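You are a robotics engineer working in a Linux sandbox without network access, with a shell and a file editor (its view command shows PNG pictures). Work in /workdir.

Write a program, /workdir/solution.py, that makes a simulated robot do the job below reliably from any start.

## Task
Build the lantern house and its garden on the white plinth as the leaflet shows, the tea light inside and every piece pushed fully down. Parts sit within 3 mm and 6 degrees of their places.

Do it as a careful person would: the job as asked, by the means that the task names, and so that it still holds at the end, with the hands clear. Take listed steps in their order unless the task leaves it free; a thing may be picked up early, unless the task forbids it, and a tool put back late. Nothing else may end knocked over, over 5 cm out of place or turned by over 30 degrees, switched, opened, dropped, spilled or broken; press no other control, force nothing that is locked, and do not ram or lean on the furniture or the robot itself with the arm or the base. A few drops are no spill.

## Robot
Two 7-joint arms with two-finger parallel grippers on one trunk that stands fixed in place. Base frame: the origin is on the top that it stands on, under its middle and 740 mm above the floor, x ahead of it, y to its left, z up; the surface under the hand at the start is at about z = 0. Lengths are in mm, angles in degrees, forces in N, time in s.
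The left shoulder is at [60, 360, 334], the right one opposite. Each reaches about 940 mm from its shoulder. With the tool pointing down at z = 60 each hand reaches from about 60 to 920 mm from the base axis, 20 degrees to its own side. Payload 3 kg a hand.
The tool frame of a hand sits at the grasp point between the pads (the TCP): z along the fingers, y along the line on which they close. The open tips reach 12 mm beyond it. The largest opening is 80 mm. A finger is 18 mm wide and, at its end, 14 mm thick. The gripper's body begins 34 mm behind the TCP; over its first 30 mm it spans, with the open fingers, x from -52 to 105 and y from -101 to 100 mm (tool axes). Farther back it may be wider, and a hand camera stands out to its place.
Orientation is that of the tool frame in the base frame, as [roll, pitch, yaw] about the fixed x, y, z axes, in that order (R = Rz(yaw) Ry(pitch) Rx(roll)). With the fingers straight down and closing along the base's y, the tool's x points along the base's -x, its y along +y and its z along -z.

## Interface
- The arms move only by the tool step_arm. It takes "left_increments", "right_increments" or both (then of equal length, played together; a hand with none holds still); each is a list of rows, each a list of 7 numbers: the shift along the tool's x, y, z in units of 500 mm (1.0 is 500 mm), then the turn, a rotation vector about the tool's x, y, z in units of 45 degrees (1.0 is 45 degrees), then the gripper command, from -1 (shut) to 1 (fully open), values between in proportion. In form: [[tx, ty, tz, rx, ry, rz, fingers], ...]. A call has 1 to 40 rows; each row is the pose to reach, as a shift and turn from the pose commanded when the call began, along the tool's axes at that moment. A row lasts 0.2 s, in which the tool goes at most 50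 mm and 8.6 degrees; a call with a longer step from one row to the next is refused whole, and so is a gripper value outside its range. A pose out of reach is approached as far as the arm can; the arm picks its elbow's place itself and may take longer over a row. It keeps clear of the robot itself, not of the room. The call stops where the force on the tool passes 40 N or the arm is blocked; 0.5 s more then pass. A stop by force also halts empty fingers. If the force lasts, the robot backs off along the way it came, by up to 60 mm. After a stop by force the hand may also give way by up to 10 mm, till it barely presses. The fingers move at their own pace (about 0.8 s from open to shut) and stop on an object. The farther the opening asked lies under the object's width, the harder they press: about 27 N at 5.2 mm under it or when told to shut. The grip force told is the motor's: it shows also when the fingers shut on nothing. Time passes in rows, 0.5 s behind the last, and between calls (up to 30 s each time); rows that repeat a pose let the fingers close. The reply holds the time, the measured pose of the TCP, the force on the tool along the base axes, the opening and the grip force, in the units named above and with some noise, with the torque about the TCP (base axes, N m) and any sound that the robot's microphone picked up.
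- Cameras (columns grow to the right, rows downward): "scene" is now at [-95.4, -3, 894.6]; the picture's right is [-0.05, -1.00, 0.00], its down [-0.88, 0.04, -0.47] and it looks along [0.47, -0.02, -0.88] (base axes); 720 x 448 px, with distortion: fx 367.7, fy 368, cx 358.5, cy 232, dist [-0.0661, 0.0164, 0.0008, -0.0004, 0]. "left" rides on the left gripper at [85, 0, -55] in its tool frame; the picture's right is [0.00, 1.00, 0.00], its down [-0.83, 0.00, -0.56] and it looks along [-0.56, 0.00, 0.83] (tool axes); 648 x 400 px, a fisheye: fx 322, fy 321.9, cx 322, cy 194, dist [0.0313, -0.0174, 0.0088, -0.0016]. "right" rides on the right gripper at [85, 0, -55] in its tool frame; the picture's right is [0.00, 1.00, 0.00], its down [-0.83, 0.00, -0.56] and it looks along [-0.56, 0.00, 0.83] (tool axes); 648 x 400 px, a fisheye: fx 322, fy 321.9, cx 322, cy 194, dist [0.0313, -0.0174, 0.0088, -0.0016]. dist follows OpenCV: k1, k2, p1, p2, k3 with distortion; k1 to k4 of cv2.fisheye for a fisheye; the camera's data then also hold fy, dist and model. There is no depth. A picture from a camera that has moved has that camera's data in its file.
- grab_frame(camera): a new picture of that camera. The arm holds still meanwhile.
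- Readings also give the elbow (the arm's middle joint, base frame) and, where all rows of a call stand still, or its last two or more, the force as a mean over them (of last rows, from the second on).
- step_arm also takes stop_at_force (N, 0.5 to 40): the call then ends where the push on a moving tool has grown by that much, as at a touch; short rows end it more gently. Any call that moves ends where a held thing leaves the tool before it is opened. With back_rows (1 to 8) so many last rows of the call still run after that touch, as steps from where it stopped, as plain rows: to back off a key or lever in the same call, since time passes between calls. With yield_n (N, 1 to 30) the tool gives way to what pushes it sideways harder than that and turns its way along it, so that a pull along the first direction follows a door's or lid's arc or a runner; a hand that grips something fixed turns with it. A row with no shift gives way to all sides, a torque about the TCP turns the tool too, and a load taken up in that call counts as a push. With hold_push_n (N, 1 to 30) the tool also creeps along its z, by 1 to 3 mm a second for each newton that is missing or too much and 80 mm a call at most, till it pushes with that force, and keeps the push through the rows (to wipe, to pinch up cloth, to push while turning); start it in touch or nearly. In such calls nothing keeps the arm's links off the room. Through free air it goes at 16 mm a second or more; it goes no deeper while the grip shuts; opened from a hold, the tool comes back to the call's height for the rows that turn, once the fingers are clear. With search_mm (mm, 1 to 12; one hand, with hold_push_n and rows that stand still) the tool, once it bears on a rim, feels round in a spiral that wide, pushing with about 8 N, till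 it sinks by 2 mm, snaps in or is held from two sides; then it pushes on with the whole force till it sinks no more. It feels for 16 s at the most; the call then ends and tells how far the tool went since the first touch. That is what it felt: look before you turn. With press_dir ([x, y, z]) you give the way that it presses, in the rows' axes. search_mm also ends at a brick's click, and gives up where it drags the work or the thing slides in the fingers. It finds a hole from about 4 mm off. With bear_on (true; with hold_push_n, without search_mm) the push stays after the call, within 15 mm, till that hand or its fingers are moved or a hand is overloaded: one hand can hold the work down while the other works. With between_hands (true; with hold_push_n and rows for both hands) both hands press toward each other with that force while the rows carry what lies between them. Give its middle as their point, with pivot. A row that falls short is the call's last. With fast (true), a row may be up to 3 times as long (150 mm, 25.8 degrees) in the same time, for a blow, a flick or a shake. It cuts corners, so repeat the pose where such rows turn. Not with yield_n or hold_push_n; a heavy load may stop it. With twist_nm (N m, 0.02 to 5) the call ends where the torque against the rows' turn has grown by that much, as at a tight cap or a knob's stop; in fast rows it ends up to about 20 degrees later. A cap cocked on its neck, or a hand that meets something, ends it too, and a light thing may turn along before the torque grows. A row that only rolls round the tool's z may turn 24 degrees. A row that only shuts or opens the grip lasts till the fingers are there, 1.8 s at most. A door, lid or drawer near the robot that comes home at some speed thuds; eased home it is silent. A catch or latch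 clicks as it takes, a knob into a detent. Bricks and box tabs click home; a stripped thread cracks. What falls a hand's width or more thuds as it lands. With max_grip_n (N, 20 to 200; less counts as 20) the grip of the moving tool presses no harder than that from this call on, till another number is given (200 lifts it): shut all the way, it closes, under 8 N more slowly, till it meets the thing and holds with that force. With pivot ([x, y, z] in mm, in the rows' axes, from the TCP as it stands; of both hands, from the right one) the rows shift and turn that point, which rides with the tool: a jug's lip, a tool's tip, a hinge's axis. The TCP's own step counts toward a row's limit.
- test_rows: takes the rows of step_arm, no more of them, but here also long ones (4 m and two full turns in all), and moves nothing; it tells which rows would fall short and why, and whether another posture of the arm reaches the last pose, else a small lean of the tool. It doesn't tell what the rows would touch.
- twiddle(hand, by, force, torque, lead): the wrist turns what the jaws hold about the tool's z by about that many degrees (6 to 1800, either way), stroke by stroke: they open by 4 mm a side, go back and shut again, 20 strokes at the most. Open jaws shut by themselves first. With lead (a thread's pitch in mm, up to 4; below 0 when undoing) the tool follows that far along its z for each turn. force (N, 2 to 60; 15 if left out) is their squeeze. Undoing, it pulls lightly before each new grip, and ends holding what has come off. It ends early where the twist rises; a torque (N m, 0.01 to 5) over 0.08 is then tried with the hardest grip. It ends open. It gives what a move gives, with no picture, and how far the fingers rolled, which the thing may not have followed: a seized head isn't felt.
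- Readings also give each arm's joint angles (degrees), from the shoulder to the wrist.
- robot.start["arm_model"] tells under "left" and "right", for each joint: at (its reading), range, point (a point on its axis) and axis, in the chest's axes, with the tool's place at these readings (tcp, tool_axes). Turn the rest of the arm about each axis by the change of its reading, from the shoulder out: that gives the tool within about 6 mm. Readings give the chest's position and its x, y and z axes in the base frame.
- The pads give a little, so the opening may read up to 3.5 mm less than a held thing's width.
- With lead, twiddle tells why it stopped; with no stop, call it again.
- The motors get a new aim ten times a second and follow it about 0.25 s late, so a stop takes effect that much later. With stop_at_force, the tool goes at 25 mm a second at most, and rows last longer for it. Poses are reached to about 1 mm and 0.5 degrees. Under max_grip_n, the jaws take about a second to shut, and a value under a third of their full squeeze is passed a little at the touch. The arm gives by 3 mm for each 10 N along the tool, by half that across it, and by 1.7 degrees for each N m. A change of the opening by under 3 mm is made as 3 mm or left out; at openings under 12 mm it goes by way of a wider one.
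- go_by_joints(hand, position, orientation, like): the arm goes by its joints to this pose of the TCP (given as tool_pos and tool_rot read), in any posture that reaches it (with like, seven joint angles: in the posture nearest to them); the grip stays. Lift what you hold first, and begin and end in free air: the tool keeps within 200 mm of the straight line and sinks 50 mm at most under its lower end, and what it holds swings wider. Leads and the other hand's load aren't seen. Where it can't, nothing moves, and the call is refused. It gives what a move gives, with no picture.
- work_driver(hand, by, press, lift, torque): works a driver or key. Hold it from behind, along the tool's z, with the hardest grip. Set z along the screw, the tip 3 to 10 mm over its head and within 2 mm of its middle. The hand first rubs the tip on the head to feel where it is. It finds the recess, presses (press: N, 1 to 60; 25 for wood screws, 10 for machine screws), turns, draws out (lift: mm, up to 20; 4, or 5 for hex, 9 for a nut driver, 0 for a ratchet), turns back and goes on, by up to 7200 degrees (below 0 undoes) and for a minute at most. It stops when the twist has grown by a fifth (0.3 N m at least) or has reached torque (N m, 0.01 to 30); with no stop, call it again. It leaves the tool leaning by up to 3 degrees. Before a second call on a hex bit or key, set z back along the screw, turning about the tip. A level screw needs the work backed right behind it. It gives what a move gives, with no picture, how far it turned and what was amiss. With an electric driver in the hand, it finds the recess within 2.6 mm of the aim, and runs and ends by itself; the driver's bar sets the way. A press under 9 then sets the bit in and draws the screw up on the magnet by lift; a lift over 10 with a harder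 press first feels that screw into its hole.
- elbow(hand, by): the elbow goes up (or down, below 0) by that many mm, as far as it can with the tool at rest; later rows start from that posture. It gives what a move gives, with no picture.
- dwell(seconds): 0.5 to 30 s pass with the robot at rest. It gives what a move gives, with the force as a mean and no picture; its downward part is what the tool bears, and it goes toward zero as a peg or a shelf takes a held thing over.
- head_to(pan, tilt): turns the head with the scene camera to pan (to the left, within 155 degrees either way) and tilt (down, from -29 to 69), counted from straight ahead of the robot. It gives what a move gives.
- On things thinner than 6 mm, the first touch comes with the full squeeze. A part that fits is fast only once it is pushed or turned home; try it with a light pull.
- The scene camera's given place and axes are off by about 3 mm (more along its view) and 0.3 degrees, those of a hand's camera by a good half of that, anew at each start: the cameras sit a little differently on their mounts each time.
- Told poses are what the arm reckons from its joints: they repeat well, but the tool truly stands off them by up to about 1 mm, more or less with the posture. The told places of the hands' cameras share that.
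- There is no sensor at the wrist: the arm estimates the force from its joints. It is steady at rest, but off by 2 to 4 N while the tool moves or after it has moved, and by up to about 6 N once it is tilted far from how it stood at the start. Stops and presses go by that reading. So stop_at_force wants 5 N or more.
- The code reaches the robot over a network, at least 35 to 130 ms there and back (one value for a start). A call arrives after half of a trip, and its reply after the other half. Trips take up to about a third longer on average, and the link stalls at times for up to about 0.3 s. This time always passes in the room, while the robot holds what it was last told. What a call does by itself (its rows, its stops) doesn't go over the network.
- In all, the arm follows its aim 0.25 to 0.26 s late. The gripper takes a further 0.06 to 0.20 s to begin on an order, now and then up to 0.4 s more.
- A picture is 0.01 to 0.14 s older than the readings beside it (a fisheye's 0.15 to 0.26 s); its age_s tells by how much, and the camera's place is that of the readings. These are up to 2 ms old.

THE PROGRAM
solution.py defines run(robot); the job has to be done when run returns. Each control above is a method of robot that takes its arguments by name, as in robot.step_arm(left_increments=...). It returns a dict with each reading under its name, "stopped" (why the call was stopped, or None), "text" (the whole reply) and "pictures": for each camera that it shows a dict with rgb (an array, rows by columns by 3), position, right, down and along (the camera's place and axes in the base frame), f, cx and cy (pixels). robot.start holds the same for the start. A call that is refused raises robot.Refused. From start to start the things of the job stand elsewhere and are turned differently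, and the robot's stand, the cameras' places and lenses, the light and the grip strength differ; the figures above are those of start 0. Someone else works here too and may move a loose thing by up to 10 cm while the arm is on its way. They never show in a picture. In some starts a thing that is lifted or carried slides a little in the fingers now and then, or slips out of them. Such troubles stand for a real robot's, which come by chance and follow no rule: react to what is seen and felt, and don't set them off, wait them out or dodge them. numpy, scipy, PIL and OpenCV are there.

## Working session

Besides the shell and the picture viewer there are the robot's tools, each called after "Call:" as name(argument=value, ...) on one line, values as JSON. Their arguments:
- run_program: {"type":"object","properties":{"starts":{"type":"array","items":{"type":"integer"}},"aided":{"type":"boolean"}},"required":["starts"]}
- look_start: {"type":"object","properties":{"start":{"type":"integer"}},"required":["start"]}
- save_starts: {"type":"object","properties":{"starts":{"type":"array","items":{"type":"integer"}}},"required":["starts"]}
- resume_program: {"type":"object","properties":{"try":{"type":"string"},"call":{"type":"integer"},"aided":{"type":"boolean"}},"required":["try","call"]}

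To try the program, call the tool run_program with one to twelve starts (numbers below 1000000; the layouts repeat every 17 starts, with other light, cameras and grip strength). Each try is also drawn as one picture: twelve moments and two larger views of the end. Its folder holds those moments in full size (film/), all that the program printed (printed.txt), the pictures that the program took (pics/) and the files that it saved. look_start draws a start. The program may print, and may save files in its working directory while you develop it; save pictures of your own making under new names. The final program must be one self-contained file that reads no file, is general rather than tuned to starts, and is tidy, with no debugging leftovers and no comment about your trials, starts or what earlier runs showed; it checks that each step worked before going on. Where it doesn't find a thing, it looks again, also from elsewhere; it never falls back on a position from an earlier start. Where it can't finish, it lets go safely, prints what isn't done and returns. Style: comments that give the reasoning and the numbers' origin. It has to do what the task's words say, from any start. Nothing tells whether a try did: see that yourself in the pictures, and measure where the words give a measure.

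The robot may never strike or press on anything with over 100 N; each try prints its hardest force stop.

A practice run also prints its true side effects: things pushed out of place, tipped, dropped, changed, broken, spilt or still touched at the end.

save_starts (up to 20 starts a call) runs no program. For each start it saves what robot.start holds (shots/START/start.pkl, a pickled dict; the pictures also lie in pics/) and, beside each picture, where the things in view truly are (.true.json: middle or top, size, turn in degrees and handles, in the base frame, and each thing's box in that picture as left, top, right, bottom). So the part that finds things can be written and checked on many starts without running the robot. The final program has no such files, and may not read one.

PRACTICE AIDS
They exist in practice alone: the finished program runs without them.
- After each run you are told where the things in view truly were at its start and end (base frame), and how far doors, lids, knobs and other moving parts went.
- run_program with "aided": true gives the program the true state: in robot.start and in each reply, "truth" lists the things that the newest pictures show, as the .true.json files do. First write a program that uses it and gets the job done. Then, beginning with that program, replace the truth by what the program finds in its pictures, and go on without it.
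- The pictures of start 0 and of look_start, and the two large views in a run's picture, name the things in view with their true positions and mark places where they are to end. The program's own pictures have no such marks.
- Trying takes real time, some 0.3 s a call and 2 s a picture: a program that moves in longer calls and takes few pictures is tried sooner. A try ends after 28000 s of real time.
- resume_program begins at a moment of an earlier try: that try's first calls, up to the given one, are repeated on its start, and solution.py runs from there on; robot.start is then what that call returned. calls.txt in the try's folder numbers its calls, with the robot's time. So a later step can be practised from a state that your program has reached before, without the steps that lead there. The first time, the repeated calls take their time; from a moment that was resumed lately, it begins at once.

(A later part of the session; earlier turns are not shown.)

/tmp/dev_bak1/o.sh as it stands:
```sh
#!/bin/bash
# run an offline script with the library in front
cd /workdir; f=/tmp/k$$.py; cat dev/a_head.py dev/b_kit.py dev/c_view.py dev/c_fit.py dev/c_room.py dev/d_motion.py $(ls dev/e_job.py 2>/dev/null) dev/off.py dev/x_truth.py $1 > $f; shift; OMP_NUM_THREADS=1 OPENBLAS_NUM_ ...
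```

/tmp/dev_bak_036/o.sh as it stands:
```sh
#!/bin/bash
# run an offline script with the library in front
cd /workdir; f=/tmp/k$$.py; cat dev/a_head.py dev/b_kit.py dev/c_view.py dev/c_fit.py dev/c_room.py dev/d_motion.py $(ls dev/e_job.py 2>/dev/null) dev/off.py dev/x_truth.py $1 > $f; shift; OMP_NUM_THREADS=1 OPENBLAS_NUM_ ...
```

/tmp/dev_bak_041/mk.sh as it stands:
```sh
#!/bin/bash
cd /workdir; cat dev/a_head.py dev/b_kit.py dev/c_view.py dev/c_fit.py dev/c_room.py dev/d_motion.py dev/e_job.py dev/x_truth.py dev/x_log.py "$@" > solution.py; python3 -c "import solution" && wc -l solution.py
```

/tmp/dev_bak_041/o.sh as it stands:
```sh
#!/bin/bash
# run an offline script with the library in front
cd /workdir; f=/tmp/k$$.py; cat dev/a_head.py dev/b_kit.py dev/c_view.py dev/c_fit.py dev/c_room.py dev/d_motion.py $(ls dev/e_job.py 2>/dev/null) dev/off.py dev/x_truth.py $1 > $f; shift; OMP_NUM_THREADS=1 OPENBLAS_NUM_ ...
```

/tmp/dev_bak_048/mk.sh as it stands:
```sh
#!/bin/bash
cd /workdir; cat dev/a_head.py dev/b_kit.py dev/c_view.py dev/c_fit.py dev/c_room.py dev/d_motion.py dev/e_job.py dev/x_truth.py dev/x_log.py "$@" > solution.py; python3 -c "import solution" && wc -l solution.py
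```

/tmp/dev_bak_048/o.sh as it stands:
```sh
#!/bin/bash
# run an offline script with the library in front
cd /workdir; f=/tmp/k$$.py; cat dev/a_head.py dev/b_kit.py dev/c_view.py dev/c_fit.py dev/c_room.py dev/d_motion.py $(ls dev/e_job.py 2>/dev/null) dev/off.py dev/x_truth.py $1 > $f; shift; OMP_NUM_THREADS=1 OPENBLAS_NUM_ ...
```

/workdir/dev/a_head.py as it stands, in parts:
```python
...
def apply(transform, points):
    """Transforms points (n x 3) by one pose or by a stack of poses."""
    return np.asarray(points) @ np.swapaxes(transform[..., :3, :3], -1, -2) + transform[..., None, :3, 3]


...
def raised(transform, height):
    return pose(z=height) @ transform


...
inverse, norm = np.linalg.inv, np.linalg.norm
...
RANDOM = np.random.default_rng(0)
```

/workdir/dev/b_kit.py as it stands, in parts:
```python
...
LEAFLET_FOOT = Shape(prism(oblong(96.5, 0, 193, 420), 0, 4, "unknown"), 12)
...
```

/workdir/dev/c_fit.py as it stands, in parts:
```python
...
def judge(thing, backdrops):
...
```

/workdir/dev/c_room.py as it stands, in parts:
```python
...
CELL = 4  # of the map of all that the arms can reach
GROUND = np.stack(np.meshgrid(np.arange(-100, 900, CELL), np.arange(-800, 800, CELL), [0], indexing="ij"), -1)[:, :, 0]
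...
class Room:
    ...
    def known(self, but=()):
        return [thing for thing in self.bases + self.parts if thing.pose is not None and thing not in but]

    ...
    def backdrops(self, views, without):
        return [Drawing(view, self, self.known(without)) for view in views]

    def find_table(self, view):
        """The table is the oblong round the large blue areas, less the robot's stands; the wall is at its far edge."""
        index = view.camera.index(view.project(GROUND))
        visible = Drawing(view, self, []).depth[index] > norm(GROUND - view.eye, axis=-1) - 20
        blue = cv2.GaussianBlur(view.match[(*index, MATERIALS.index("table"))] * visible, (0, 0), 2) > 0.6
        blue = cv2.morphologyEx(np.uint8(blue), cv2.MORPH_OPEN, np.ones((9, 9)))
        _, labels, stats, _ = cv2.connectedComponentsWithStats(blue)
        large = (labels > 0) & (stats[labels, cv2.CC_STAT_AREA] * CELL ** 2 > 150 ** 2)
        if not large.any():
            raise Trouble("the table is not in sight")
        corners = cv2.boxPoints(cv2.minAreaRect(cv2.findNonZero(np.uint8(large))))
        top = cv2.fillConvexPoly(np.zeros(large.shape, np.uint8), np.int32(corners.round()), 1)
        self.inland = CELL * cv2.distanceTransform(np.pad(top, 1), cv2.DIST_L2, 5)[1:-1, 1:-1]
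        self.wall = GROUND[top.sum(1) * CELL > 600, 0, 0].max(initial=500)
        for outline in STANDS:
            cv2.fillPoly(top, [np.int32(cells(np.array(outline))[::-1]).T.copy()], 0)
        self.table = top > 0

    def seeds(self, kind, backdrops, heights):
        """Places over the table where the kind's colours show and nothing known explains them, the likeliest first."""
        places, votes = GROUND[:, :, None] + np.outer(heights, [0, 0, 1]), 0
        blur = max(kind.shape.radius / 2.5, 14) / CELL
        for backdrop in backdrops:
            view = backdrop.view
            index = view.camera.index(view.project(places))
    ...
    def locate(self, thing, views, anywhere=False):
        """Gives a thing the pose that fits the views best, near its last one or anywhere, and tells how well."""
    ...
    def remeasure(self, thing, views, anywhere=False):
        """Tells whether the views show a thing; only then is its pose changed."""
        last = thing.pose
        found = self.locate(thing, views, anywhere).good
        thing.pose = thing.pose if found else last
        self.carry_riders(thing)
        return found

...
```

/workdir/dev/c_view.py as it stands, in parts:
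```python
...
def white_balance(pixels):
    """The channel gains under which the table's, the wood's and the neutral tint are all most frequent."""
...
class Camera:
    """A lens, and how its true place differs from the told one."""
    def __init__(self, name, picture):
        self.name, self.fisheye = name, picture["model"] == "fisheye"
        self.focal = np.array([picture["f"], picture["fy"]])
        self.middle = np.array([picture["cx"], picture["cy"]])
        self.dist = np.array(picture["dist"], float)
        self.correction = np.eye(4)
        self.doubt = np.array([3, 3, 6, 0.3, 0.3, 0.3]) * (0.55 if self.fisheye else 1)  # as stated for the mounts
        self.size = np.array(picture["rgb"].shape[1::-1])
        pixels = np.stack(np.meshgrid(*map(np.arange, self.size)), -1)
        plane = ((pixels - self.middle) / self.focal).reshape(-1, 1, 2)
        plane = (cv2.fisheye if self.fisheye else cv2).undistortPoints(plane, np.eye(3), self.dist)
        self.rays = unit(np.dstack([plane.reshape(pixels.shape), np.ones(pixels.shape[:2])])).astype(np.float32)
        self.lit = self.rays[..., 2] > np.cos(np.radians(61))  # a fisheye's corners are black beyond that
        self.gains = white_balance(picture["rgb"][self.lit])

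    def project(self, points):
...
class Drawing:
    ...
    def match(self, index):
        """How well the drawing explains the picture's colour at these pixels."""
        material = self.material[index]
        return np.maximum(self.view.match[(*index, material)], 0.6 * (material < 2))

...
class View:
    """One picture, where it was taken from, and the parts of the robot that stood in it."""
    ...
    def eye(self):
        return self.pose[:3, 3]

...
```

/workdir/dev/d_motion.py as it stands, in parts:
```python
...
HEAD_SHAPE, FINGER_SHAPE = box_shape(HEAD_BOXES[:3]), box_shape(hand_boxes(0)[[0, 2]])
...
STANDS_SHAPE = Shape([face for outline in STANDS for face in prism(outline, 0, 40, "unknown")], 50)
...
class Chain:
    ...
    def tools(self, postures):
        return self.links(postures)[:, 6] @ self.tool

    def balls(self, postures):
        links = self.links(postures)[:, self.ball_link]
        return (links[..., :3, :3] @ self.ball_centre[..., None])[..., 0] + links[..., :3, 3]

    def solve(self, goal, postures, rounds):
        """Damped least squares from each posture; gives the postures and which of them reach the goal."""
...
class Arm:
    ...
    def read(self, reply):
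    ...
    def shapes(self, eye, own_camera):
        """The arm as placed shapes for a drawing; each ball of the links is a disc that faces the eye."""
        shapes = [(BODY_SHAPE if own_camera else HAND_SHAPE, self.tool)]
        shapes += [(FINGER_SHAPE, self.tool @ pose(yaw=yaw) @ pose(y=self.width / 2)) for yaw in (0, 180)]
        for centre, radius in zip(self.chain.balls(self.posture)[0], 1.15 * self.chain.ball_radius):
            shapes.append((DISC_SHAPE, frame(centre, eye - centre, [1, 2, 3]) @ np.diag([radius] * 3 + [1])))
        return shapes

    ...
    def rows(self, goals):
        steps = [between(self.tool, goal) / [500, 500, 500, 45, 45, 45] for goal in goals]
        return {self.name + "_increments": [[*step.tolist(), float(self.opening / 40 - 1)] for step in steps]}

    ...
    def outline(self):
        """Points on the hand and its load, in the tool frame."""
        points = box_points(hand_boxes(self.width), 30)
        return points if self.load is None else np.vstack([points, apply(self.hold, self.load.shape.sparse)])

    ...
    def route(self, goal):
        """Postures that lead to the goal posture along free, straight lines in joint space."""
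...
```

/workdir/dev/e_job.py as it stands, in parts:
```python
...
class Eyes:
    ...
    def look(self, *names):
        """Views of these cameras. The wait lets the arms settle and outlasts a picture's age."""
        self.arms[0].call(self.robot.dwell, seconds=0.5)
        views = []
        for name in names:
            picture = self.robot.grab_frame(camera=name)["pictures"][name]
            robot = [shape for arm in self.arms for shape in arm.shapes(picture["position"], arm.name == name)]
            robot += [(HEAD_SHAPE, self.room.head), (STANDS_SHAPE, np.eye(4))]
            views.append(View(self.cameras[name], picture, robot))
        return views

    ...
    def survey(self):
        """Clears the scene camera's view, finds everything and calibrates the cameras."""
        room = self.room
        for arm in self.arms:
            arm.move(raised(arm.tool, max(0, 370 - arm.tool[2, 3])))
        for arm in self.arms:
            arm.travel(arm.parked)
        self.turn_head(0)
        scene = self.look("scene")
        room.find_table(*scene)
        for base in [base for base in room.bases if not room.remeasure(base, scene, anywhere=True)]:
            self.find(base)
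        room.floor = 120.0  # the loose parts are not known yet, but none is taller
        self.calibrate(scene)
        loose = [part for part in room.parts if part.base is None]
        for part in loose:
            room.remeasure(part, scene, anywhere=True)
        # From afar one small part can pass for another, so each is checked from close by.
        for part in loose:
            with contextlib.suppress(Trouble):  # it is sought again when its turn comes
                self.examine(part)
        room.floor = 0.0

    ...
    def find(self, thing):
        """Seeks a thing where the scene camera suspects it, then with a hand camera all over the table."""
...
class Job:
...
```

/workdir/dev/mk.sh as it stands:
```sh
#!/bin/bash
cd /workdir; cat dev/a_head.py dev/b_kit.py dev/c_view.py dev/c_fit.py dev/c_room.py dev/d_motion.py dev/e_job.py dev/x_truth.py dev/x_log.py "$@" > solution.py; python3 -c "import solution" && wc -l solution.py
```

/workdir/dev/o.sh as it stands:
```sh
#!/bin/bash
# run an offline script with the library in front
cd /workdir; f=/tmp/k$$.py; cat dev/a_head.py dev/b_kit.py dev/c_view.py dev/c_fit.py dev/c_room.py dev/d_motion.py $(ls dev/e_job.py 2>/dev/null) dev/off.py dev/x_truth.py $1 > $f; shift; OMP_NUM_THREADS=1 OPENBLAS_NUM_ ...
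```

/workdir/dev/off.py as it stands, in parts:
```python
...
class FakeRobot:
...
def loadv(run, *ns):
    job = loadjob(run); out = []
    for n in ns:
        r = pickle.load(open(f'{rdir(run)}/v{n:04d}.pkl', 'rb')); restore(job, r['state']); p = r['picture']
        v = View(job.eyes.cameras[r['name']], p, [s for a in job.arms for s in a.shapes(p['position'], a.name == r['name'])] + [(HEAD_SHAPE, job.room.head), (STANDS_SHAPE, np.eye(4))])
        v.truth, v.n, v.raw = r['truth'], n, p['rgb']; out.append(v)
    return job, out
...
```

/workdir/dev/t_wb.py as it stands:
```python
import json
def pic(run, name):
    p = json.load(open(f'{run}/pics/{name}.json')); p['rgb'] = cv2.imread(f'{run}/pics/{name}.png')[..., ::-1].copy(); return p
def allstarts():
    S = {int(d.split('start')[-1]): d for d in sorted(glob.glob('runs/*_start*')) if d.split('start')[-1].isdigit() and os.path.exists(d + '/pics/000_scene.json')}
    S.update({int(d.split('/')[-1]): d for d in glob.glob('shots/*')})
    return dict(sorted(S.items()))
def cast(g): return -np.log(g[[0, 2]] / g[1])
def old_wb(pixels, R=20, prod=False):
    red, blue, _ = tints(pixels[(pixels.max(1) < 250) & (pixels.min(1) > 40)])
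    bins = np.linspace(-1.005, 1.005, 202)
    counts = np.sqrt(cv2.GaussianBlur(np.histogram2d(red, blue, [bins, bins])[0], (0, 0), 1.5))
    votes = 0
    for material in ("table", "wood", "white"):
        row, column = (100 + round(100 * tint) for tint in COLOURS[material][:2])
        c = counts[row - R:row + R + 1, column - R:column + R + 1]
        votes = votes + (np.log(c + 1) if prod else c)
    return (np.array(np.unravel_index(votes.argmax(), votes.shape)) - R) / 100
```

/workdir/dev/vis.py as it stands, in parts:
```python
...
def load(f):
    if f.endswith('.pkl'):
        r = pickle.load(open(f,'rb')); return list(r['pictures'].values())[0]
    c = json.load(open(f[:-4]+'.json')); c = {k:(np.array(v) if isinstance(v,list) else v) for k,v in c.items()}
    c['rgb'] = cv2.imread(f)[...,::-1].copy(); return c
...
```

```bash
cd /workdir; cat > /tmp/t1.py <<'E'
import collections
st=collections.defaultdict(list)
runs=[r for r in sorted(glob.glob('/workdir/runs/04[01]_*')+glob.glob('/workdir/runs/039_*')) if len(glob.glob(r+'/v*.pkl'))>80][int(sys.argv[1])::2][:9]
for run in runs:
    first={}
    for f in sorted(glob.glob(run+'/v*.pkl'))[:10]:
        r=pickle.load(open(f,'rb')); first.setdefault(r['name'],r['picture']['rgb'])
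    ns=[int(f[-8:-4]) for f in sorted(glob.glob(run+'/v*.pkl'))][16::7]
    for n in ns:
        job,(v,)=loadv(run,n); cam=v.camera; px=first[cam.name][cam.lit]; g=white_balance(px); room=job.room
        p=pickle.load(open(f'{run}/v{n:04d}.pkl','rb'))['picture']; V=[v]
        for gg in (g, g*np.float32(125/np.median(px))):
            cam.gains=gg; V.append(View(cam,p,v.robot))
        T=[t for t in room.known() if norm(t.centre-v.eye)<(330 if cam.fisheye else 2000)]
        for i in RANDOM.permutation(len(T))[:5]:
            t=T[i]; b=room.backdrops([v],[t])[0]; J=[]
            for w in V: b.view=w; J.append(judge(t,[b]))
            if J[0].seen>.4 and max(j.colour for j in J)>.3: st[t.name,cam.fisheye].append([x for k in ('colour','gain','edges') for x in [getattr(j,k) for j in J]])
pickle.dump(dict(st),open(f'/tmp/st{sys.argv[1]}.pkl','wb'))
E
bash dev/o.sh /tmp/t1.py 0 & bash dev/o.sh /tmp/t1.py 1; wait; python3 - <<'E'
import pickle,numpy as np
np.set_printoptions(precision=2,suppress=True,linewidth=200)
a,b=[pickle.load(open(f'/tmp/st{i}.pkl','rb')) for i in (0,1)]
for k in sorted({*a,*b},key=lambda k:k[::-1]):
    v=np.array(a.get(k,[])+b.get(k,[])); print(f'{k[0][:12]:13}{int(k[1])} {len(v):3}',v.mean(0),'p10',np.percentile(v[:,:3],10,axis=0))
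E
```

```text
chimney      0   2 [0.91 0.9  0.91 0.87 0.87 0.87 0.81 0.81 0.81] p10 [0.91 0.9  0.91]
dark fir hal 0  11 [0.54 0.55 0.55 0.25 0.25 0.25 0.75 0.75 0.75] p10 [0.49 0.49 0.42]
door gable   0   6 [0.54 0.53 0.54 0.26 0.25 0.27 0.76 0.76 0.76] p10 [0.31 0.31 0.29]
garden parts 0   7 [0.97 0.97 0.97 0.94 0.94 0.94 0.81 0.81 0.81] p10 [0.96 0.96 0.96]
house parts  0   5 [0.96 0.97 0.97 0.93 0.93 0.93 0.8  0.8  0.8 ] p10 [0.94 0.94 0.95]
leaflet      0   5 [0.92 0.93 0.92 0.39 0.41 0.4  0.9  0.9  0.9 ] p10 [0.91 0.92 0.91]
pale fir hal 0  12 [0.69 0.69 0.69 0.57 0.57 0.56 0.68 0.68 0.68] p10 [0.64 0.66 0.65]
picket fence 0  13 [0.92 0.92 0.92 0.1  0.11 0.11 0.74 0.74 0.74] p10 [0.91 0.9  0.91]
plinth       0   8 [0.94 0.94 0.94 0.83 0.79 0.79 0.97 0.97 0.97] p10 [0.93 0.92 0.93]
roof         0   5 [0.85 0.86 0.85 0.62 0.67 0.65 0.8  0.8  0.8 ] p10 [0.81 0.84 0.81]
side wall    0   9 [ 0.71  0.7   0.7  -0.07 -0.08 -0.1   0.88  0.88  0.88] p10 [0.68 0.67 0.67]
snowman      0   5 [0.61 0.63 0.64 0.29 0.32 0.33 0.76 0.76 0.76] p10 [0.45 0.48 0.49]
tea light    0   3 [0.69 0.75 0.76 0.26 0.3  0.3  0.71 0.71 0.71] p10 [0.61 0.7  0.73]
window gable 0   2 [0.5  0.5  0.59 0.08 0.1  0.17 0.87 0.87 0.87] p10 [0.37 0.38 0.53]
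chimney      1  22 [0.88 0.88 0.88 0.56 0.58 0.58 0.59 0.59 0.59] p10 [0.84 0.85 0.81]
dark fir hal 1  60 [0.77 0.75 0.74 0.49 0.47 0.46 0.5  0.5  0.5 ] p10 [0.65 0.6  0.62]
door gable   1  30 [0.76 0.76 0.77 0.67 0.68 0.68 0.57 0.57 0.57] p10 [0.54 0.55 0.56]
garden parts 1  28 [0.96 0.97 0.96 0.95 0.96 0.96 0.49 0.49 0.48] p10 [0.94 0.95 0.94]
house parts  1  18 [0.95 0.95 0.95 0.94 0.94 0.95 0.57 0.57 0.57] p10 [0.92 0.91 0.93]
leaflet      1   4 [0.86 0.85 0.83 0.36 0.36 0.36 0.58 0.58 0.58] p10 [0.75 0.76 0.76]
pale fir hal 1  42 [0.8  0.8  0.81 0.61 0.62 0.64 0.56 0.56 0.56] p10 [0.67 0.65 0.66]
picket fence 1  42 [0.77 0.79 0.77 0.33 0.34 0.34 0.56 0.56 0.56] p10 [0.62 0.64 0.63]
plinth       1  29 [0.92 0.92 0.93 0.74 0.84 0.84 0.78 0.78 0.78] p10 [0.86 0.87 0.88]
roof         1  18 [0.93 0.93 0.93 0.63 0.62 0.62 0.59 0.59 0.59] p10 [0.9  0.88 0.9 ]
side wall    1  41 [0.79 0.78 0.79 0.37 0.38 0.38 0.57 0.57 0.57] p10 [0.63 0.62 0.66]
snowman      1  24 [0.69 0.64 0.65 0.41 0.33 0.33 0.68 0.68 0.68] p10 [0.49 0.43 0.45]
tea light    1  27 [0.73 0.65 0.65 0.22 0.16 0.16 0.58 0.58 0.58] p10 [0.49 0.42 0.45]
window gable 1  29 [0.81 0.81 0.8  0.72 0.72 0.71 0.57 0.57 0.57] p10 [0.71 0.72 0.71]
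```

```bash
cd /workdir; python3 - <<'E'
def sub(p,a,b):
    s=open(p).read(); assert s.count(a)==1,(p,a,s.count(a)); open(p,'w').write(s.replace(a,b))
sub('dev/c_view.py','''        self.gains = white_balance(picture["rgb"][self.lit])
''','''        self.gains, self.tuned = white_balance(picture["rgb"][self.lit]), False

    def tune(self, picture):
        """Checks the gains on a view of the kit. Where little else is in sight, a shaded wall can pass for the table."""
        pixels = picture["rgb"][self.lit]
        gains, level = white_balance(pixels), np.median(pixels)
        if np.ptp(np.log(gains / self.gains)) > 0.12:  # half the way from neutral to the table's tint
            self.gains = gains
        # The materials' grey levels hold for pictures with a median of 105 to 145.
        self.gains, self.tuned = self.gains * np.float32(np.clip(level, 105, 145) / level), True
''')
sub('dev/c_view.py','''"""Checks the gains on a view of the kit. Where little else is in sight, a shaded wall can pass for the table."""''',
 '''"""Checks the gains on a view of the kit; with little else in sight, a shaded wall can pass for the table."""''')
sub('dev/e_job.py','''            picture = self.robot.grab_frame(camera=name)["pictures"][name]
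''','''            picture = self.robot.grab_frame(camera=name)["pictures"][name]
            if not self.cameras[name].tuned:
                self.cameras[name].tune(picture)
''')
sub('dev/c_room.py','''"""The table is the oblong round the large blue areas, less the robot's stands; the wall is at its far edge."""''',
 '''"""The table is the oblong round the large blue areas, less the robot's stands."""''')
sub('dev/c_room.py','''        self.wall = GROUND[top.sum(1) * CELL > 600, 0, 0].max(initial=500)
''','')
sub('dev/c_room.py','''        self.table = top > 0

''','''        self.table = top > 0

    def find_wall(self):
        """The wall is at the table's far edge. Colour can mislead, so the back of the leaflet's stand bounds it."""
        back = apply(self.leaflet.pose, LEAFLET_FOOT.corners)[:, 0].max()
        self.wall = np.clip(GROUND[self.table.sum(1) * CELL > 600, 0, 0].max(initial=0), back, back + 25)

''')
sub('dev/e_job.py','''        room.find_table(*scene)
        for base in [base for base in room.bases if not room.remeasure(base, scene, anywhere=True)]:
            self.find(base)
''','''        room.find_table(*scene)
        # Until the wall has been found, the hands go no farther ahead than their bodies reached at first.
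        room.wall = max(self.robot.start[arm.name + "_tool_pos"][0] for arm in self.arms) + 52
        for base in [base for base in room.bases if not room.remeasure(base, scene, anywhere=True)]:
            self.find(base)
        room.find_wall()
''')
E
cat dev/t_wb.py > /tmp/t1.py; cat >> /tmp/t1.py <<'E'
g=[]
for d in sorted(glob.glob('shots/*')):
    start = pickle.load(open(d+'/start.pkl','rb'))
    tr=[t for f in glob.glob(d+'/pics/*.true.json') for t in (lambda j: j if isinstance(j,list) else j.get('things',j.get('truth')))(json.load(open(f))) if 'leaflet' in t['name']]
    x=max(start[a+'_tool_pos'][0] for a in ('left','right'))+52
    if tr: g.append((x, tr[0]['centre'][0]+97-x))
print('start reach, its gap to the stand\'s back', np.percentile(g,[0,50,100],axis=0).T.tolist())
R={}
for d in sorted(glob.glob('runs/0[3-4]*_start*')):
    if d.split('start')[-1].isdigit() and len(glob.glob(d+'/pics/*.png'))>100: R[int(d.split('start')[-1])]=d
start = pickle.load(open('shots/1034/start.pkl','rb')); rows=[]
for n,d in list(R.items()):
    job = Job(FakeRobot(start)); room = job.room
    for a in job.arms: a.posture = a.parked; a.tool = a.chain.tools(a.parked)[0]
    fs=sorted(glob.glob(f'{d}/pics/0??_scene.png'))
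    if len(fs)<2: continue
    cam=Camera('scene',pic(d,'000_scene')); p=pic(d,os.path.basename(fs[1])[:-4]); cam.tune(p)
    v = View(cam, p, [s for a in job.arms for s in a.shapes(p['position'], False)] + [(HEAD_SHAPE, room.head), (STANDS_SHAPE, np.eye(4))])
    room.find_table(v); ok=[room.remeasure(b,[v],True) for b in room.bases]
    if not all(ok): print(n,ok); continue
    room.find_wall(); e=GROUND[room.table.sum(1) * CELL > 600, 0, 0].max(); rows.append((n,e,round(room.wall)))
    if n==1034: cv2.imwrite('/tmp/a.png', np.hstack([np.uint8(v.rgb[...,::-1].clip(0,255)), np.uint8(np.dstack([v.match[...,2]]*3)*255)]))
print(len(rows),' '.join(f'{n}:{e}/{w}' for n,e,w in rows if e!=w or n==1034), sorted({w for _,_,w in rows}))
E
bash dev/o.sh /tmp/t1.py
```

```text
start reach, its gap to the stand's back [[553.8, 629.6, 718.2], [-20.100000000000023, 72.05000000000001, 173.20000000000005]]
49 [np.True_, np.True_, np.True_, np.False_]
59 48:700/703 99:688/691 1034:692/696 [680, 684, 688, 691, 692, 696, 700, 703, 704, 732, 736, 740, 744, 748, 752, 756]
```

View /tmp/a.png

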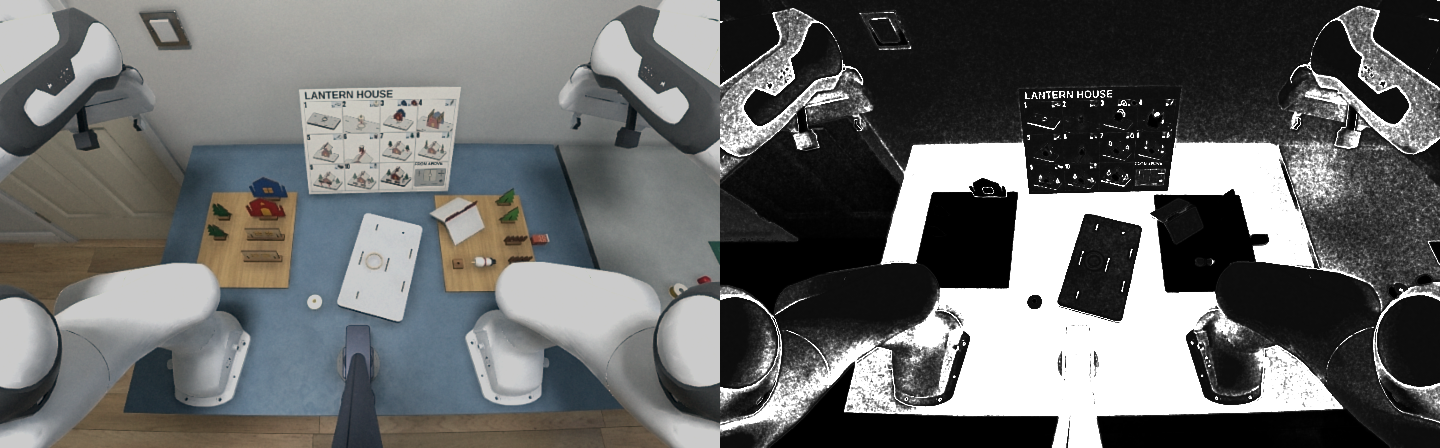

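```bash
cd /workdir; cat dev/t_wb.py > /tmp/t1.py; cat >> /tmp/t1.py <<'E'
g=[]
for d in sorted(glob.glob('shots/*')):
    start = pickle.load(open(d+'/start.pkl','rb')); job=Job(FakeRobot(start))
    tr=[t for f in glob.glob(d+'/pics/*.true.json') for t in (lambda j: j if isinstance(j,list) else j.get('things',j.get('truth')))(json.load(open(f))) if 'leaflet' in t['name']]
    if not tr: continue
    wall=700 if tr[0]['centre'][0]<605 else 750
    for a in job.arms:
        a.z0=a.tool[2,3]; a.tool=raised(a.tool,max(0,370-a.tool[2,3])); a.posture=a.chain.solve(a.tool,a.posture[None],20)[0][0]
    for a in job.arms:
        way=[a.posture]+a.route(a.parked); Q=np.vstack([np.linspace(p,q,40) for p,q in zip(way,way[1:])])
        X=apply(a.chain.tools(Q),a.outline())[...,0].max(1); B=(a.chain.balls(Q)[...,0]+a.chain.ball_radius).max(1)
        g.append((int(d[6:]),a.side,wall-X[0],wall-X.max(),wall-B[0],wall-B.max(),len(way),a.z0)); a.posture=a.parked; a.tool=a.chain.tools(a.parked)[0]
g=np.array(g); print('start side | hand gap start, least | links gap start, least'); print(g[np.argsort(g[:,3])][:8]); print('most advance',(g[:,2]-g[:,3]).max(),(g[:,4]-g[:,5]).max(), 'detours',(g[:,6]>2).sum())
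E
bash dev/o.sh /tmp/t1.py; bash dev/mk.sh
```

```text
start side | hand gap start, least | links gap start, least
[[224.     1.     2.95   2.95   0.21   0.21   2.   311.3 ]
 [257.     1.     3.11   3.11   0.03   0.03   2.   331.9 ]
 [286.     1.     9.9    9.9    6.97   6.97   2.   340.  ]
 [275.     1.    18.7   18.7   15.69  15.69   2.   349.7 ]
 [219.    -1.    23.08  23.08  20.13  20.13   2.   315.6 ]
 [295.    -1.    25.7   25.7   22.76  22.76   2.   341.2 ]
 [271.    -1.    31.81  31.81  28.8   28.8    2.   328.  ]
 [918.    -1.    33.48  33.48  30.66  30.66   2.   326.5 ]]
most advance 24.951836190156314 22.142511258956006 detours 0
2441 solution.py
```

Call:
run_program(starts=[1034,1035,209,281,294,224], aided=true)

```text
start 1034: the program ran to its end; ended at 1133 s after 641 calls; force stops 0; side effects: none; picture: runs/056_start1034/film.png
truly, at the start (base frame, mm): house plinth middle [256.0, -65.0, 11.0], turned -16.0 degrees; battery tea light middle [152.0, 110.0, 19.0], turned 176.0 degrees; door gable middle [403.0, 257.0, 62.0], turned -90.0 degrees; window gable middle [468.0, 257.0, 62.0], turned -90.0 degrees; side wall middle [273.0, 258.0, 36.0], turned -90.0 degrees; dark fir half middle [339.0, 388.0, 47.0], turned -90.0 degrees; pale fir half middle [390.0, -435.0, 48.0], turned -90.0 degrees; picket fence middle [260.0, -435.0, 28.0], turned -90.0 degrees; side wall middle [338.0, 258.0, 36.0], turned -90.0 degrees; dark fir half middle [404.0, 387.0, 47.0], turned -90.0 degrees; pale fir half middle [450.0, -435.0, 48.0], turned -90.0 degrees; picket fence middle [320.0, -435.0, 28.0], turned -90.0 degrees; house roof middle [390.0, -285.0, 41.0], turned 31.0 degrees; brick chimney middle [327.0, -513.0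, 12.0], turned 91.0 degrees; wooden snowman middle [258.0, -338.0, 21.0], turned 6.0 degrees; house leaflet middle [588.0, -61.0, 133.0], turned -89.0 degrees
truly, at the end (base frame, mm): house plinth middle [257.0, -65.0, 11.0], turned -16.0 degrees; door gable middle [253.0, -78.0, 60.0], turned 165.0 degrees; window gable middle [273.0, -9.0, 60.0], turned -15.0 degrees; side wall middle [301.0, -54.0, 46.0], turned -106.0 degrees; dark fir half middle [365.0, -54.0, 45.0], turned -16.0 degrees; pale fir half middle [365.0, -54.0, 58.0], turned -106.0 degrees; picket fence middle [284.0, -143.0, 26.0], turned -16.0 degrees; side wall middle [224.0, -33.0, 46.0], turned -106.0 degrees; dark fir half middle [170.0, 1.0, 45.0], turned -16.0 degrees; pale fir half middle [170.0, 2.0, 58.0], turned -106.0 degrees; picket fence middle [192.0, -117.0, 26.0], turned -16.0 degrees; house roof middle [263.0, -44.0, 103.0], turned -16.0 degrees; brick chimney middle [263.0, -44.0, 134.0], turned -16.0 degrees; wooden snowman middle [348.0, -127.0, 42.0], turned 66.0 degrees; parts board middle [331.0, -360.0, 10.0], turned -90.0 degrees; parts board middle [344.0, 313.0, 10.0], turned -90.0 degrees
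The lantern house and its garden are built.

start 1035: the program ran to its end; ended at 1280 s after 699 calls; force stops 0; side effects: none; picture: runs/056_start1035/film.png
truly, at the start (base frame, mm): house plinth middle [296.0, 82.0, 11.0], turned -88.0 degrees; door gable middle [390.0, 345.0, 62.0], turned -90.0 degrees; window gable middle [455.0, 345.0, 62.0], turned -90.0 degrees; side wall middle [260.0, 345.0, 36.0], turned -90.0 degrees; dark fir half middle [325.0, 475.0, 47.0], turned -90.0 degrees; pale fir half middle [390.0, -285.0, 48.0], turned -90.0 degrees; picket fence middle [260.0, -285.0, 28.0], turned -90.0 degrees; side wall middle [325.0, 345.0, 36.0], turned -90.0 degrees; dark fir half middle [390.0, 475.0, 47.0], turned -90.0 degrees; pale fir half middle [450.0, -285.0, 48.0], turned -90.0 degrees; picket fence middle [320.0, -285.0, 28.0], turned -90.0 degrees; house roof middle [390.0, -160.0, 41.0], turned -90.0 degrees; brick chimney middle [274.0, -198.0, 30.0], turned -114.0 degrees; wooden snowman middle [255.0, -120.0, 43.0], turned -90.0 degrees; house leaflet middle [580.0, 95.0, 133.0], turned -90.0 degrees; parts board middle [330.0, 400.0, 10.0], turned -90.0 degrees
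truly, at the end (base frame, mm): house plinth middle [296.0, 82.0, 11.0], turned -88.0 degrees; door gable middle [282.0, 81.0, 60.0], turned -88.0 degrees; window gable middle [354.0, 85.0, 60.0], turned -88.0 degrees; side wall middle [320.0, 43.0, 46.0], turned -178.0 degrees; dark fir half middle [341.0, -19.0, 45.0], turned 93.0 degrees; pale fir half middle [341.0, -18.0, 58.0], turned -177.0 degrees; picket fence middle [231.0, 31.0, 26.0], turned 92.0 degrees; side wall middle [317.0, 123.0, 46.0], turned -178.0 degrees; dark fir half middle [332.0, 186.0, 45.0], turned -88.0 degrees; pale fir half middle [332.0, 186.0, 58.0], turned 2.0 degrees; picket fence middle [227.0, 127.0, 26.0], turned -88.0 degrees; house roof middle [319.0, 83.0, 103.0], turned -88.0 degrees; brick chimney middle [319.0, 83.0, 134.0], turned -88.0 degrees; wooden snowman middle [266.0, -25.0, 42.0], turned -88.0 degrees; parts board middle [330.0, 400.0, 10.0], turned -90.0 degrees
The lantern house and its garden are built.

start 209: the program ran to its end; ended at 1197 s after 661 calls; force stops 0; side effects: none; picture: runs/056_start209/film.png
truly, at the start (base frame, mm): house plinth middle [305.0, 58.0, 11.0], turned -161.0 degrees; battery tea light middle [228.0, 333.0, 24.0], turned 11.0 degrees; door gable middle [448.0, 352.0, 62.0], turned -86.0 degrees; window gable middle [512.0, 356.0, 62.0], turned -86.0 degrees; side wall middle [318.0, 343.0, 36.0], turned -86.0 degrees; dark fir half middle [374.0, 477.0, 47.0], turned -86.0 degrees; pale fir half middle [440.0, -335.0, 48.0], turned -90.0 degrees; picket fence middle [310.0, -335.0, 28.0], turned -90.0 degrees; side wall middle [383.0, 348.0, 36.0], turned -86.0 degrees; dark fir half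 middle [439.0, 482.0, 47.0], turned -86.0 degrees; pale fir half middle [500.0, -335.0, 48.0], turned -90.0 degrees; picket fence middle [370.0, -335.0, 28.0], turned -90.0 degrees; house roof middle [440.0, -210.0, 41.0], turned -90.0 degrees; brick chimney middle [305.0, -235.0, 30.0], turned -90.0 degrees; wooden snowman middle [354.0, -231.0, 42.0], turned -39.0 degrees; house leaflet middle [630.0, 45.0, 133.0], turned -90.0 degrees
truly, at the end (base frame, mm): house plinth middle [305.0, 58.0, 11.0], turned -161.0 degrees; door gable middle [301.0, 72.0, 60.0], turned -161.0 degrees; window gable middle [324.0, 3.0, 60.0], turned -161.0 degrees; side wall middle [275.0, 24.0, 46.0], turned -71.0 degrees; dark fir half middle [221.0, -12.0, 45.0], turned 19.0 degrees; pale fir half middle [221.0, -12.0, 58.0], turned -72.0 degrees; picket fence middle [238.0, 107.0, 26.0], turned 19.0 degrees; side wall middle [351.0, 50.0, 46.0], turned -71.0 degrees; dark fir half middle [415.0, 53.0, 45.0], turned -161.0 degrees; pale fir half middle [415.0, 53.0, 58.0], turned 109.0 degrees; picket fence middle [330.0, 138.0, 26.0], turned -161.0 degrees; house roof middle [313.0, 37.0, 103.0], turned -161.0 degrees; brick chimney middle [313.0, 37.0, 134.0], turned -161.0 degrees; wooden snowman middle [195.0, 58.0, 42.0], turned -111.0 degrees; parts board middle [384.0, 403.0, 10.0], turned -86.0 degrees; parts board middle [380.0, -260.0, 10.0], turned -90.0 degrees
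The lantern house and its garden are built.

start 281: the program ran to its end; ended at 1408 s after 757 calls; force stops 0; side effects: none; picture: runs/056_start281/film.png
truly, at the start (base frame, mm): house plinth middle [279.0, 100.0, 11.0], turned -145.0 degrees; battery tea light middle [245.0, 504.0, 27.0], turned -22.0 degrees; door gable middle [437.0, 397.0, 62.0], turned -99.0 degrees; window gable middle [501.0, 388.0, 62.0], turned -99.0 degrees; side wall middle [308.0, 417.0, 36.0], turned -99.0 degrees; dark fir half middle [392.0, 536.0, 47.0], turned -99.0 degrees; pale fir half middle [440.0, -285.0, 48.0], turned -90.0 degrees; picket fence middle [310.0, -285.0, 28.0], turned -90.0 degrees; side wall middle [372.0, 407.0, 36.0], turned -99.0 degrees; dark fir half middle [456.0, 526.0, 47.0], turned -99.0 degrees; pale fir half middle [500.0, -285.0, 48.0], turned -90.0 degrees; picket fence middle [370.0, -285.0, 28.0], turned -90.0 degrees; house roof middle [440.0, -160.0, 41.0], turned -90.0 degrees; brick chimney middle [356.0, -216.0, 30.0], turned -147.0 degrees; wooden snowman middle [295.0, -213.0, 21.0], turned 177.0 degrees; house leaflet middle [630.0, 95.0, 133.0], turned -90.0 degrees
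truly, at the end (base frame, mm): house plinth middle [279.0, 100.0, 11.0], turned -145.0 degrees; door gable middle [272.0, 112.0, 60.0], turned -145.0 degrees; window gable middle [313.0, 53.0, 60.0], turned -145.0 degrees; side wall middle [259.0, 60.0, 46.0], turned -55.0 degrees; dark fir half middle [219.0, 9.0, 45.0], turned -145.0 degrees; pale fir half middle [219.0, 9.0, 58.0], turned -55.0 degrees; picket fence middle [201.0, 129.0, 26.0], turned -145.0 degrees; side wall middle [325.0, 105.0, 46.0], turned 125.0 degrees; dark fir half middle [386.0, 126.0, 45.0], turned -145.0 degrees; pale fir half middle [386.0, 126.0, 58.0], turned 126.0 degrees; picket fence middle [280.0, 183.0, 26.0], turned -145.0 degrees; house roof middle [293.0, 82.0, 103.0], turned -145.0 degrees; brick chimney middle [293.0, 82.0, 134.0], turned -145.0 degrees; wooden snowman middle [173.0, 69.0, 42.0], turned -175.0 degrees; parts board middle [386.0, 461.0, 10.0], turned -99.0 degrees
the plinth has moved.
the right arm finds no free way.
The lantern house and its garden are built.

start 294: the program ran to its end; ended at 1118 s after 631 calls; force stops 0; side effects: none; picture: runs/056_start294/film.png
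truly, at the start (base frame, mm): house plinth middle [305.0, 58.0, 11.0], turned -161.0 degrees; battery tea light middle [228.0, 333.0, 24.0], turned 11.0 degrees; door gable middle [448.0, 352.0, 62.0], turned -86.0 degrees; window gable middle [512.0, 356.0, 62.0], turned -86.0 degrees; side wall middle [318.0, 343.0, 36.0], turned -86.0 degrees; dark fir half middle [374.0, 477.0, 47.0], turned -86.0 degrees; pale fir half middle [440.0, -335.0, 48.0], turned -90.0 degrees; picket fence middle [310.0, -335.0, 28.0], turned -90.0 degrees; side wall middle [383.0, 348.0, 36.0], turned -86.0 degrees; dark fir half middle [439.0, 482.0, 47.0], turned -86.0 degrees; pale fir half middle [500.0, -335.0, 48.0], turned -90.0 degrees; picket fence middle [370.0, -335.0, 28.0], turned -90.0 degrees; house roof middle [440.0, -210.0, 41.0], turned -90.0 degrees; brick chimney middle [305.0, -235.0, 30.0], turned -90.0 degrees; wooden snowman middle [354.0, -231.0, 42.0], turned -39.0 degrees; house leaflet middle [630.0, 45.0, 133.0], turned -90.0 degrees
truly, at the end (base frame, mm): house plinth middle [306.0, 58.0, 11.0], turned -161.0 degrees; door gable middle [301.0, 72.0, 60.0], turned -161.0 degrees; window gable middle [325.0, 3.0, 60.0], turned -161.0 degrees; side wall middle [275.0, 25.0, 46.0], turned -71.0 degrees; dark fir half middle [222.0, -13.0, 45.0], turned 19.0 degrees; pale fir half middle [222.0, -13.0, 58.0], turned -71.0 degrees; picket fence middle [238.0, 107.0, 26.0], turned 19.0 degrees; side wall middle [351.0, 50.0, 46.0], turned -71.0 degrees; dark fir half middle [416.0, 53.0, 45.0], turned -161.0 degrees; pale fir half middle [416.0, 53.0, 58.0], turned 109.0 degrees; picket fence middle [330.0, 138.0, 26.0], turned 19.0 degrees; house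 roof middle [313.0, 38.0, 103.0], turned -161.0 degrees; brick chimney middle [313.0, 38.0, 134.0], turned -161.0 degrees; wooden snowman middle [195.0, 57.0, 42.0], turned -102.0 degrees; parts board middle [384.0, 403.0, 10.0], turned -86.0 degrees; parts board middle [380.0, -260.0, 10.0], turned -90.0 degrees
The lantern house and its garden are built.

start 224: the program ran to its end; ended at 1229 s after 708 calls; force stops 0; side effects: none; picture: runs/056_start224/film.png
truly, at the start (base frame, mm): house plinth middle [299.0, -50.0, 11.0], turned -93.0 degrees; battery tea light middle [187.0, 193.0, 27.0], turned 91.0 degrees; door gable middle [390.0, 195.0, 62.0], turned -90.0 degrees; window gable middle [455.0, 195.0, 62.0], turned -90.0 degrees; side wall middle [260.0, 195.0, 36.0], turned -90.0 degrees; dark fir half middle [325.0, 325.0, 47.0], turned -90.0 degrees; pale fir half middle [390.0, -435.0, 48.0], turned -90.0 degrees; picket fence middle [260.0, -435.0, 28.0], turned -90.0 degrees; side wall middle [325.0, 195.0, 36.0], turned -90.0 degrees; dark fir half middle [390.0, 325.0, 47.0], turned -90.0 degrees; pale fir half middle [450.0, -435.0, 48.0], turned -90.0 degrees; picket fence middle [320.0, -435.0, 28.0], turned -90.0 degrees; house roof middle [390.0, -310.0, 41.0], turned -90.0 degrees; brick chimney middle [255.0, -335.0, 30.0], turned -90.0 degrees; wooden snowman middle [283.0, -265.0, 42.0], turned 167.0 degrees; house leaflet middle [580.0, -55.0, 133.0], turned -90.0 degrees
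truly, at the end (base frame, mm): house plinth middle [299.0, -50.0, 11.0], turned -93.0 degrees; door gable middle [285.0, -49.0, 60.0], turned -93.0 degrees; window gable middle [357.0, -52.0, 60.0], turned -93.0 degrees; side wall middle [319.0, -91.0, 46.0], turned 177.0 degrees; dark fir half middle [334.0, -154.0, 45.0], turned -93.0 degrees; pale fir half middle [334.0, -154.0, 58.0], turned 177.0 degrees; picket fence middle [229.0, -95.0, 26.0], turned -93.0 degrees; dark fir half middle [344.0, 50.0, 45.0], turned 87.0 degrees; pale fir half middle [344.0, 50.0, 58.0], turned 177.0 degrees; picket fence middle [233.0, 1.0, 26.0], turned 87.0 degrees; house roof middle [322.0, -51.0, 103.0], turned -93.0 degrees; brick chimney middle [322.0, -51.0, 134.0], turned -93.0 degrees; wooden snowman middle [259.0, -153.0, 42.0], turned 165.0 degrees; parts board middle [330.0, -360.0, 10.0], turned -90.0 degrees
the left (stopped (left hand): the held thin
The lantern house and its garden are built.
```

```bash
cd /workdir; python3 - <<'E'
L=[l.split() for l in open('runs/049_start1035/calls.txt')]
out=[];prev=0;cur=[]
for l in L:
    n,t,c=int(l[0]),float(l[1]),l[3]; dt=t-prev; prev=t
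    if c=='step_arm': cur.append((n,dt))
    else:
        if len(cur)>=7: print(cur[0][0],' '.join(f'{d:.1f}' for _,d in cur),'->',c)
        cur=[]
E
grep -n "^==\|pass \|Trying" runs/056_start1035/log.txt | cut -c1-70 | head -40; grep -n -B6 -A3 "Trying" runs/056_start281/log.txt | cut -c1-190
```

```text
109 3.2 1.5 1.0 1.5 1.3 1.0 2.1 -> dwell
148 1.5 1.3 1.4 1.5 1.0 1.1 2.1 -> dwell
183 1.6 1.2 2.1 1.5 1.0 1.1 2.1 -> dwell
251 1.5 1.5 4.2 1.5 1.2 1.2 2.1 -> dwell
290 1.5 1.4 4.3 1.5 1.3 1.0 2.0 -> dwell
334 2.9 1.2 2.5 1.5 1.2 1.5 2.1 -> dwell
373 1.6 1.2 2.1 1.5 1.3 1.0 2.1 -> dwell
409 1.6 1.3 1.4 1.5 1.0 1.1 2.1 -> dwell
446 1.6 1.4 1.5 1.4 0.8 1.0 2.1 -> dwell
484 1.5 1.3 4.3 1.4 1.1 1.5 2.0 -> dwell
521 1.5 1.5 4.3 1.4 1.1 1.1 2.0 -> dwell
560 1.5 1.3 1.4 1.7 1.1 1.5 2.0 -> dwell
624 1.6 1.2 1.5 1.4 1.1 1.5 2.1 -> dwell
669 4.0 1.3 1.4 1.5 1.3 1.1 2.1 -> dwell
24:== #72 tea light t=152.8 cpu=43
37:== #112 door gable t=251.1 cpu=81
49:== #149 window gable t=312.4 cpu=87
61:== #184 side wall t=363.7 cpu=90
63:  pass inf None 0.0s
64:  pass inf None 0.0s
65:  pass inf None 0.0s
66:  pass inf None 0.0s
67:  pass inf None 0.0s
68:  pass inf None 0.0s
69:  pass inf None 0.0s
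70:  pass inf None 0.0s
74:  pass inf None 0.0s
75:  pass 8.0 ('left', array([390.,   0., 170.]), 4, 90) 0.1s
78:  pass 8.2 ('right', array([390.,  80., 300.]), 4, 0) 0.3s
89:== #254 side wall t=483.8 cpu=100
101:== #292 roof t=549.2 cpu=105
114:== #334 chimney t=620.4 cpu=113
127:== #373 dark fir half t=689.6 cpu=122
139:== #409 dark fir half t=754.2 cpu=133
151:== #448 pale fir half t=818.8 cpu=142
163:== #485 pale fir half t=884.5 cpu=147
176:== #522 picket fence t=947.5 cpu=152
190:== #563 picket fence t=1019.4 cpu=160
195:  pass inf None 0.0s
196:  pass 12.0 ('left', array([390., -80., 300.]), 30, 90) 0.2s
199:  pass 8.6 ('right', array([390.,  80., 170.]), 4, 6) 0.2s
213:== #647 snowman t=1177.0 cpu=185
215-  #668 take w 24.8 [s0.85 c0.85 g0.59 e0.79]
216-  pass 5.5 ('right', array([390., -80., 170.]), 12.6, 0) 0.6s
217-  hold snowman [676, 677] [s0.73 c0.77 g-0.05 e0.64] [-0.9 -0.9  1.   0.4  0.5  0.4] w 24.8 TRUE d [-0.6  0.4 -0.5] tilt 47
218-  #680 take w 12.6 [s0.85 c0.85 g0.59 e0.79]
219-OFF right [  17.2   -9.8   -4.4  149.7   55.3   61.8 -106.9] [ 17.2  -2.2  51.1 138.1  25.8  54.5 -85.3] [ 24.6  -1.9  43.7 138.2  25.2  54.4 -84.6]
220-  locate plinth [691, 692] False [s0.23 c0.78 g0.59 e0.87] [279.1 100.4  11. ] yaw -145 lean 0 TRUE d [0.1 0.4 0. ] tilt 0 dyaw -0.3 [5.1 5. ] 0.3s
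221:Trying again, as the plinth has moved.
222-== #692 snowman t=1261.6 cpu=255
223-    #696 REFUSED go_by_joints: it found no way there; nothing moved
224-REFUSED right [-12.2  10.9  86.  138.7 -35.7  24.8 -64.9] [-51.4 -21.6 112.  119.1 -68.9  62.3  -3.6] [-10.1 -40.4  -7.1 145.2  -4.8  75.2   0.7]
225-  locate plinth [709, 710] False [s0.21 c0.75 g0.57 e0.88] [279.2 100.4  11. ] yaw -145 lean 0 TRUE d [0.2 0.4 0. ] tilt 0 dyaw -0.3 [5.1 4.7] 0.3s
226:Trying again, as the plinth has moved.
227-== #710 snowman t=1295.9 cpu=263
228:Trying again, as the right arm finds no free way.
229-== #718 snowman t=1311.3 cpu=276
230-  hold snowman [728, 729] [s0.76 c0.89 g0.51 e0.78] [-0.4  1.   0.2 -0.3  0.4 -0. ] w 12.2 TRUE d [-0.2  1.  -0.9] tilt 1
231-      #730 {} [  0.1  -0.6 -24.7  -0.2   0.    0. ] f [0.1 3.2 1.2] t 1347.5
```

```bash
cd /workdir; python3 - <<'E'
def sub(p,a,b):
    s=open(p).read(); assert s.count(a)==1,(p,a,s.count(a)); open(p,'w').write(s.replace(a,b))
sub('dev/c_room.py','''        found = self.locate(thing, views, anywhere).good
''','''        verdict = self.locate(thing, views, anywhere)
        # The house and the hands can hide most of the plinth, but an eighth of it still shows edges enough.
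        found = verdict.good or (thing is self.plinth and verdict.seen > 0.12 and verdict.edges > 0.75)
''')
E
grep -h "stops so" runs/*/printed.txt runs/*/log.txt 2>/dev/null | sort | uniq -c | sort -rn | head -5
python3 - <<'E'
L=[l.split() for l in open('/workdir/runs/049_start1035/calls.txt')]
s='';prev=0
for l in L:
    n,t,c=int(l[0]),float(l[1]),l[3]; dt=t-prev; prev=t
    s+={'step_arm':'s','go_by_joints':'J','dwell':'.','grab_frame':'p','test_rows':f' T{n} ','head_to':'h'}[c]
print(s)
E
cat > solution.py <<'E'
def run(robot):
    print([l for l in robot.start["text"].split("\n") if not l.startswith(("chest", "head")) and "elbow" not in l and "torque" not in l])
    r = robot.dwell(seconds=0.5)
    print([l for l in r["text"].split("\n") if not l.startswith(("left_", "right_", "chest", "head"))])
E
```

```text
      1 drag [ 580.4 -344.1   36.2] [ 1.2 -1.6 -0.3] 615.2 ['stops so far: 1, the hardest at 40 N', 'stopped in row 3 (right hand): the force on the tool passed its limit at 40 N (the readings are from after the stop); the commanded pose is now the measured one']
      1     #717 go_by_joints ['stops so far: 1, the hardest at 40 N']
      1     #716 go_by_joints ['stops so far: 1, the hardest at 40 N']
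      1     #715 step_arm ['stops so far: 1, the hardest at 40 N']
      1     #714 step_arm ['stops so far: 1, the hardest at 40 N']
ssJJh.pJ.pJ.pJ.pJJ.pJ.pJJ.pJJ.pJJ.pJJ.pJ.pJ.pJJ.pJ.pJ.pJ.pJ.pJ.pJ.pJ.pJ.pJ.pJ.pJ.psJJs.psssssJJJJs T99 JJJJJJ.ppsssssss.ppJJJJ.pJ.pJsJJs.psssssJJs T143 J.ppsssssss.ppJsJ.pJ.psJs.psssssJs T178 J.ppsssssss.ppJsJ.pJ.pJsJJJs.psssssJJsJs.ppssssssJJsJJs.ppssssssJJs T246 J.ppsssssss.ppJsJ.pJ.pJsJJJs.psssssJJs T285 J.ppsssssss.ppJsJJ.pJ.pJJ.pJJsJJs.psssssJJs T329 J.ppsssssss.ppJJ.pJ.pJ.pJsJJs.psssssJs T368 J.ppsssssss.ppJJ.pJ.psJs.psssssJJJs T404 J.ppsssssss.ppJsJJ.pJ.psJs.psssssJs T440 JJ.ppsssssss.ppJJsJ.pJ.pJsJJs.psssssJs T479 J.ppsssssss.ppJsJJ.pJ.psJs.psssssJJs T516 J.ppsssssss.ppJsJJ.pJ.pJsJJs.psssssJJs T555 J.ppsssssss.ppJsJJ.pJ.psJs.psssssJsJs.ppssssssJJsJs.ppssssssJJs T619 J.ppsssssss.ppJsJJ.pJ.pJJ.pJJJJsJJs.psssssJs T664 J.ppsssssss.ppJJJ.pJ.pJ.pJ.pJ
```

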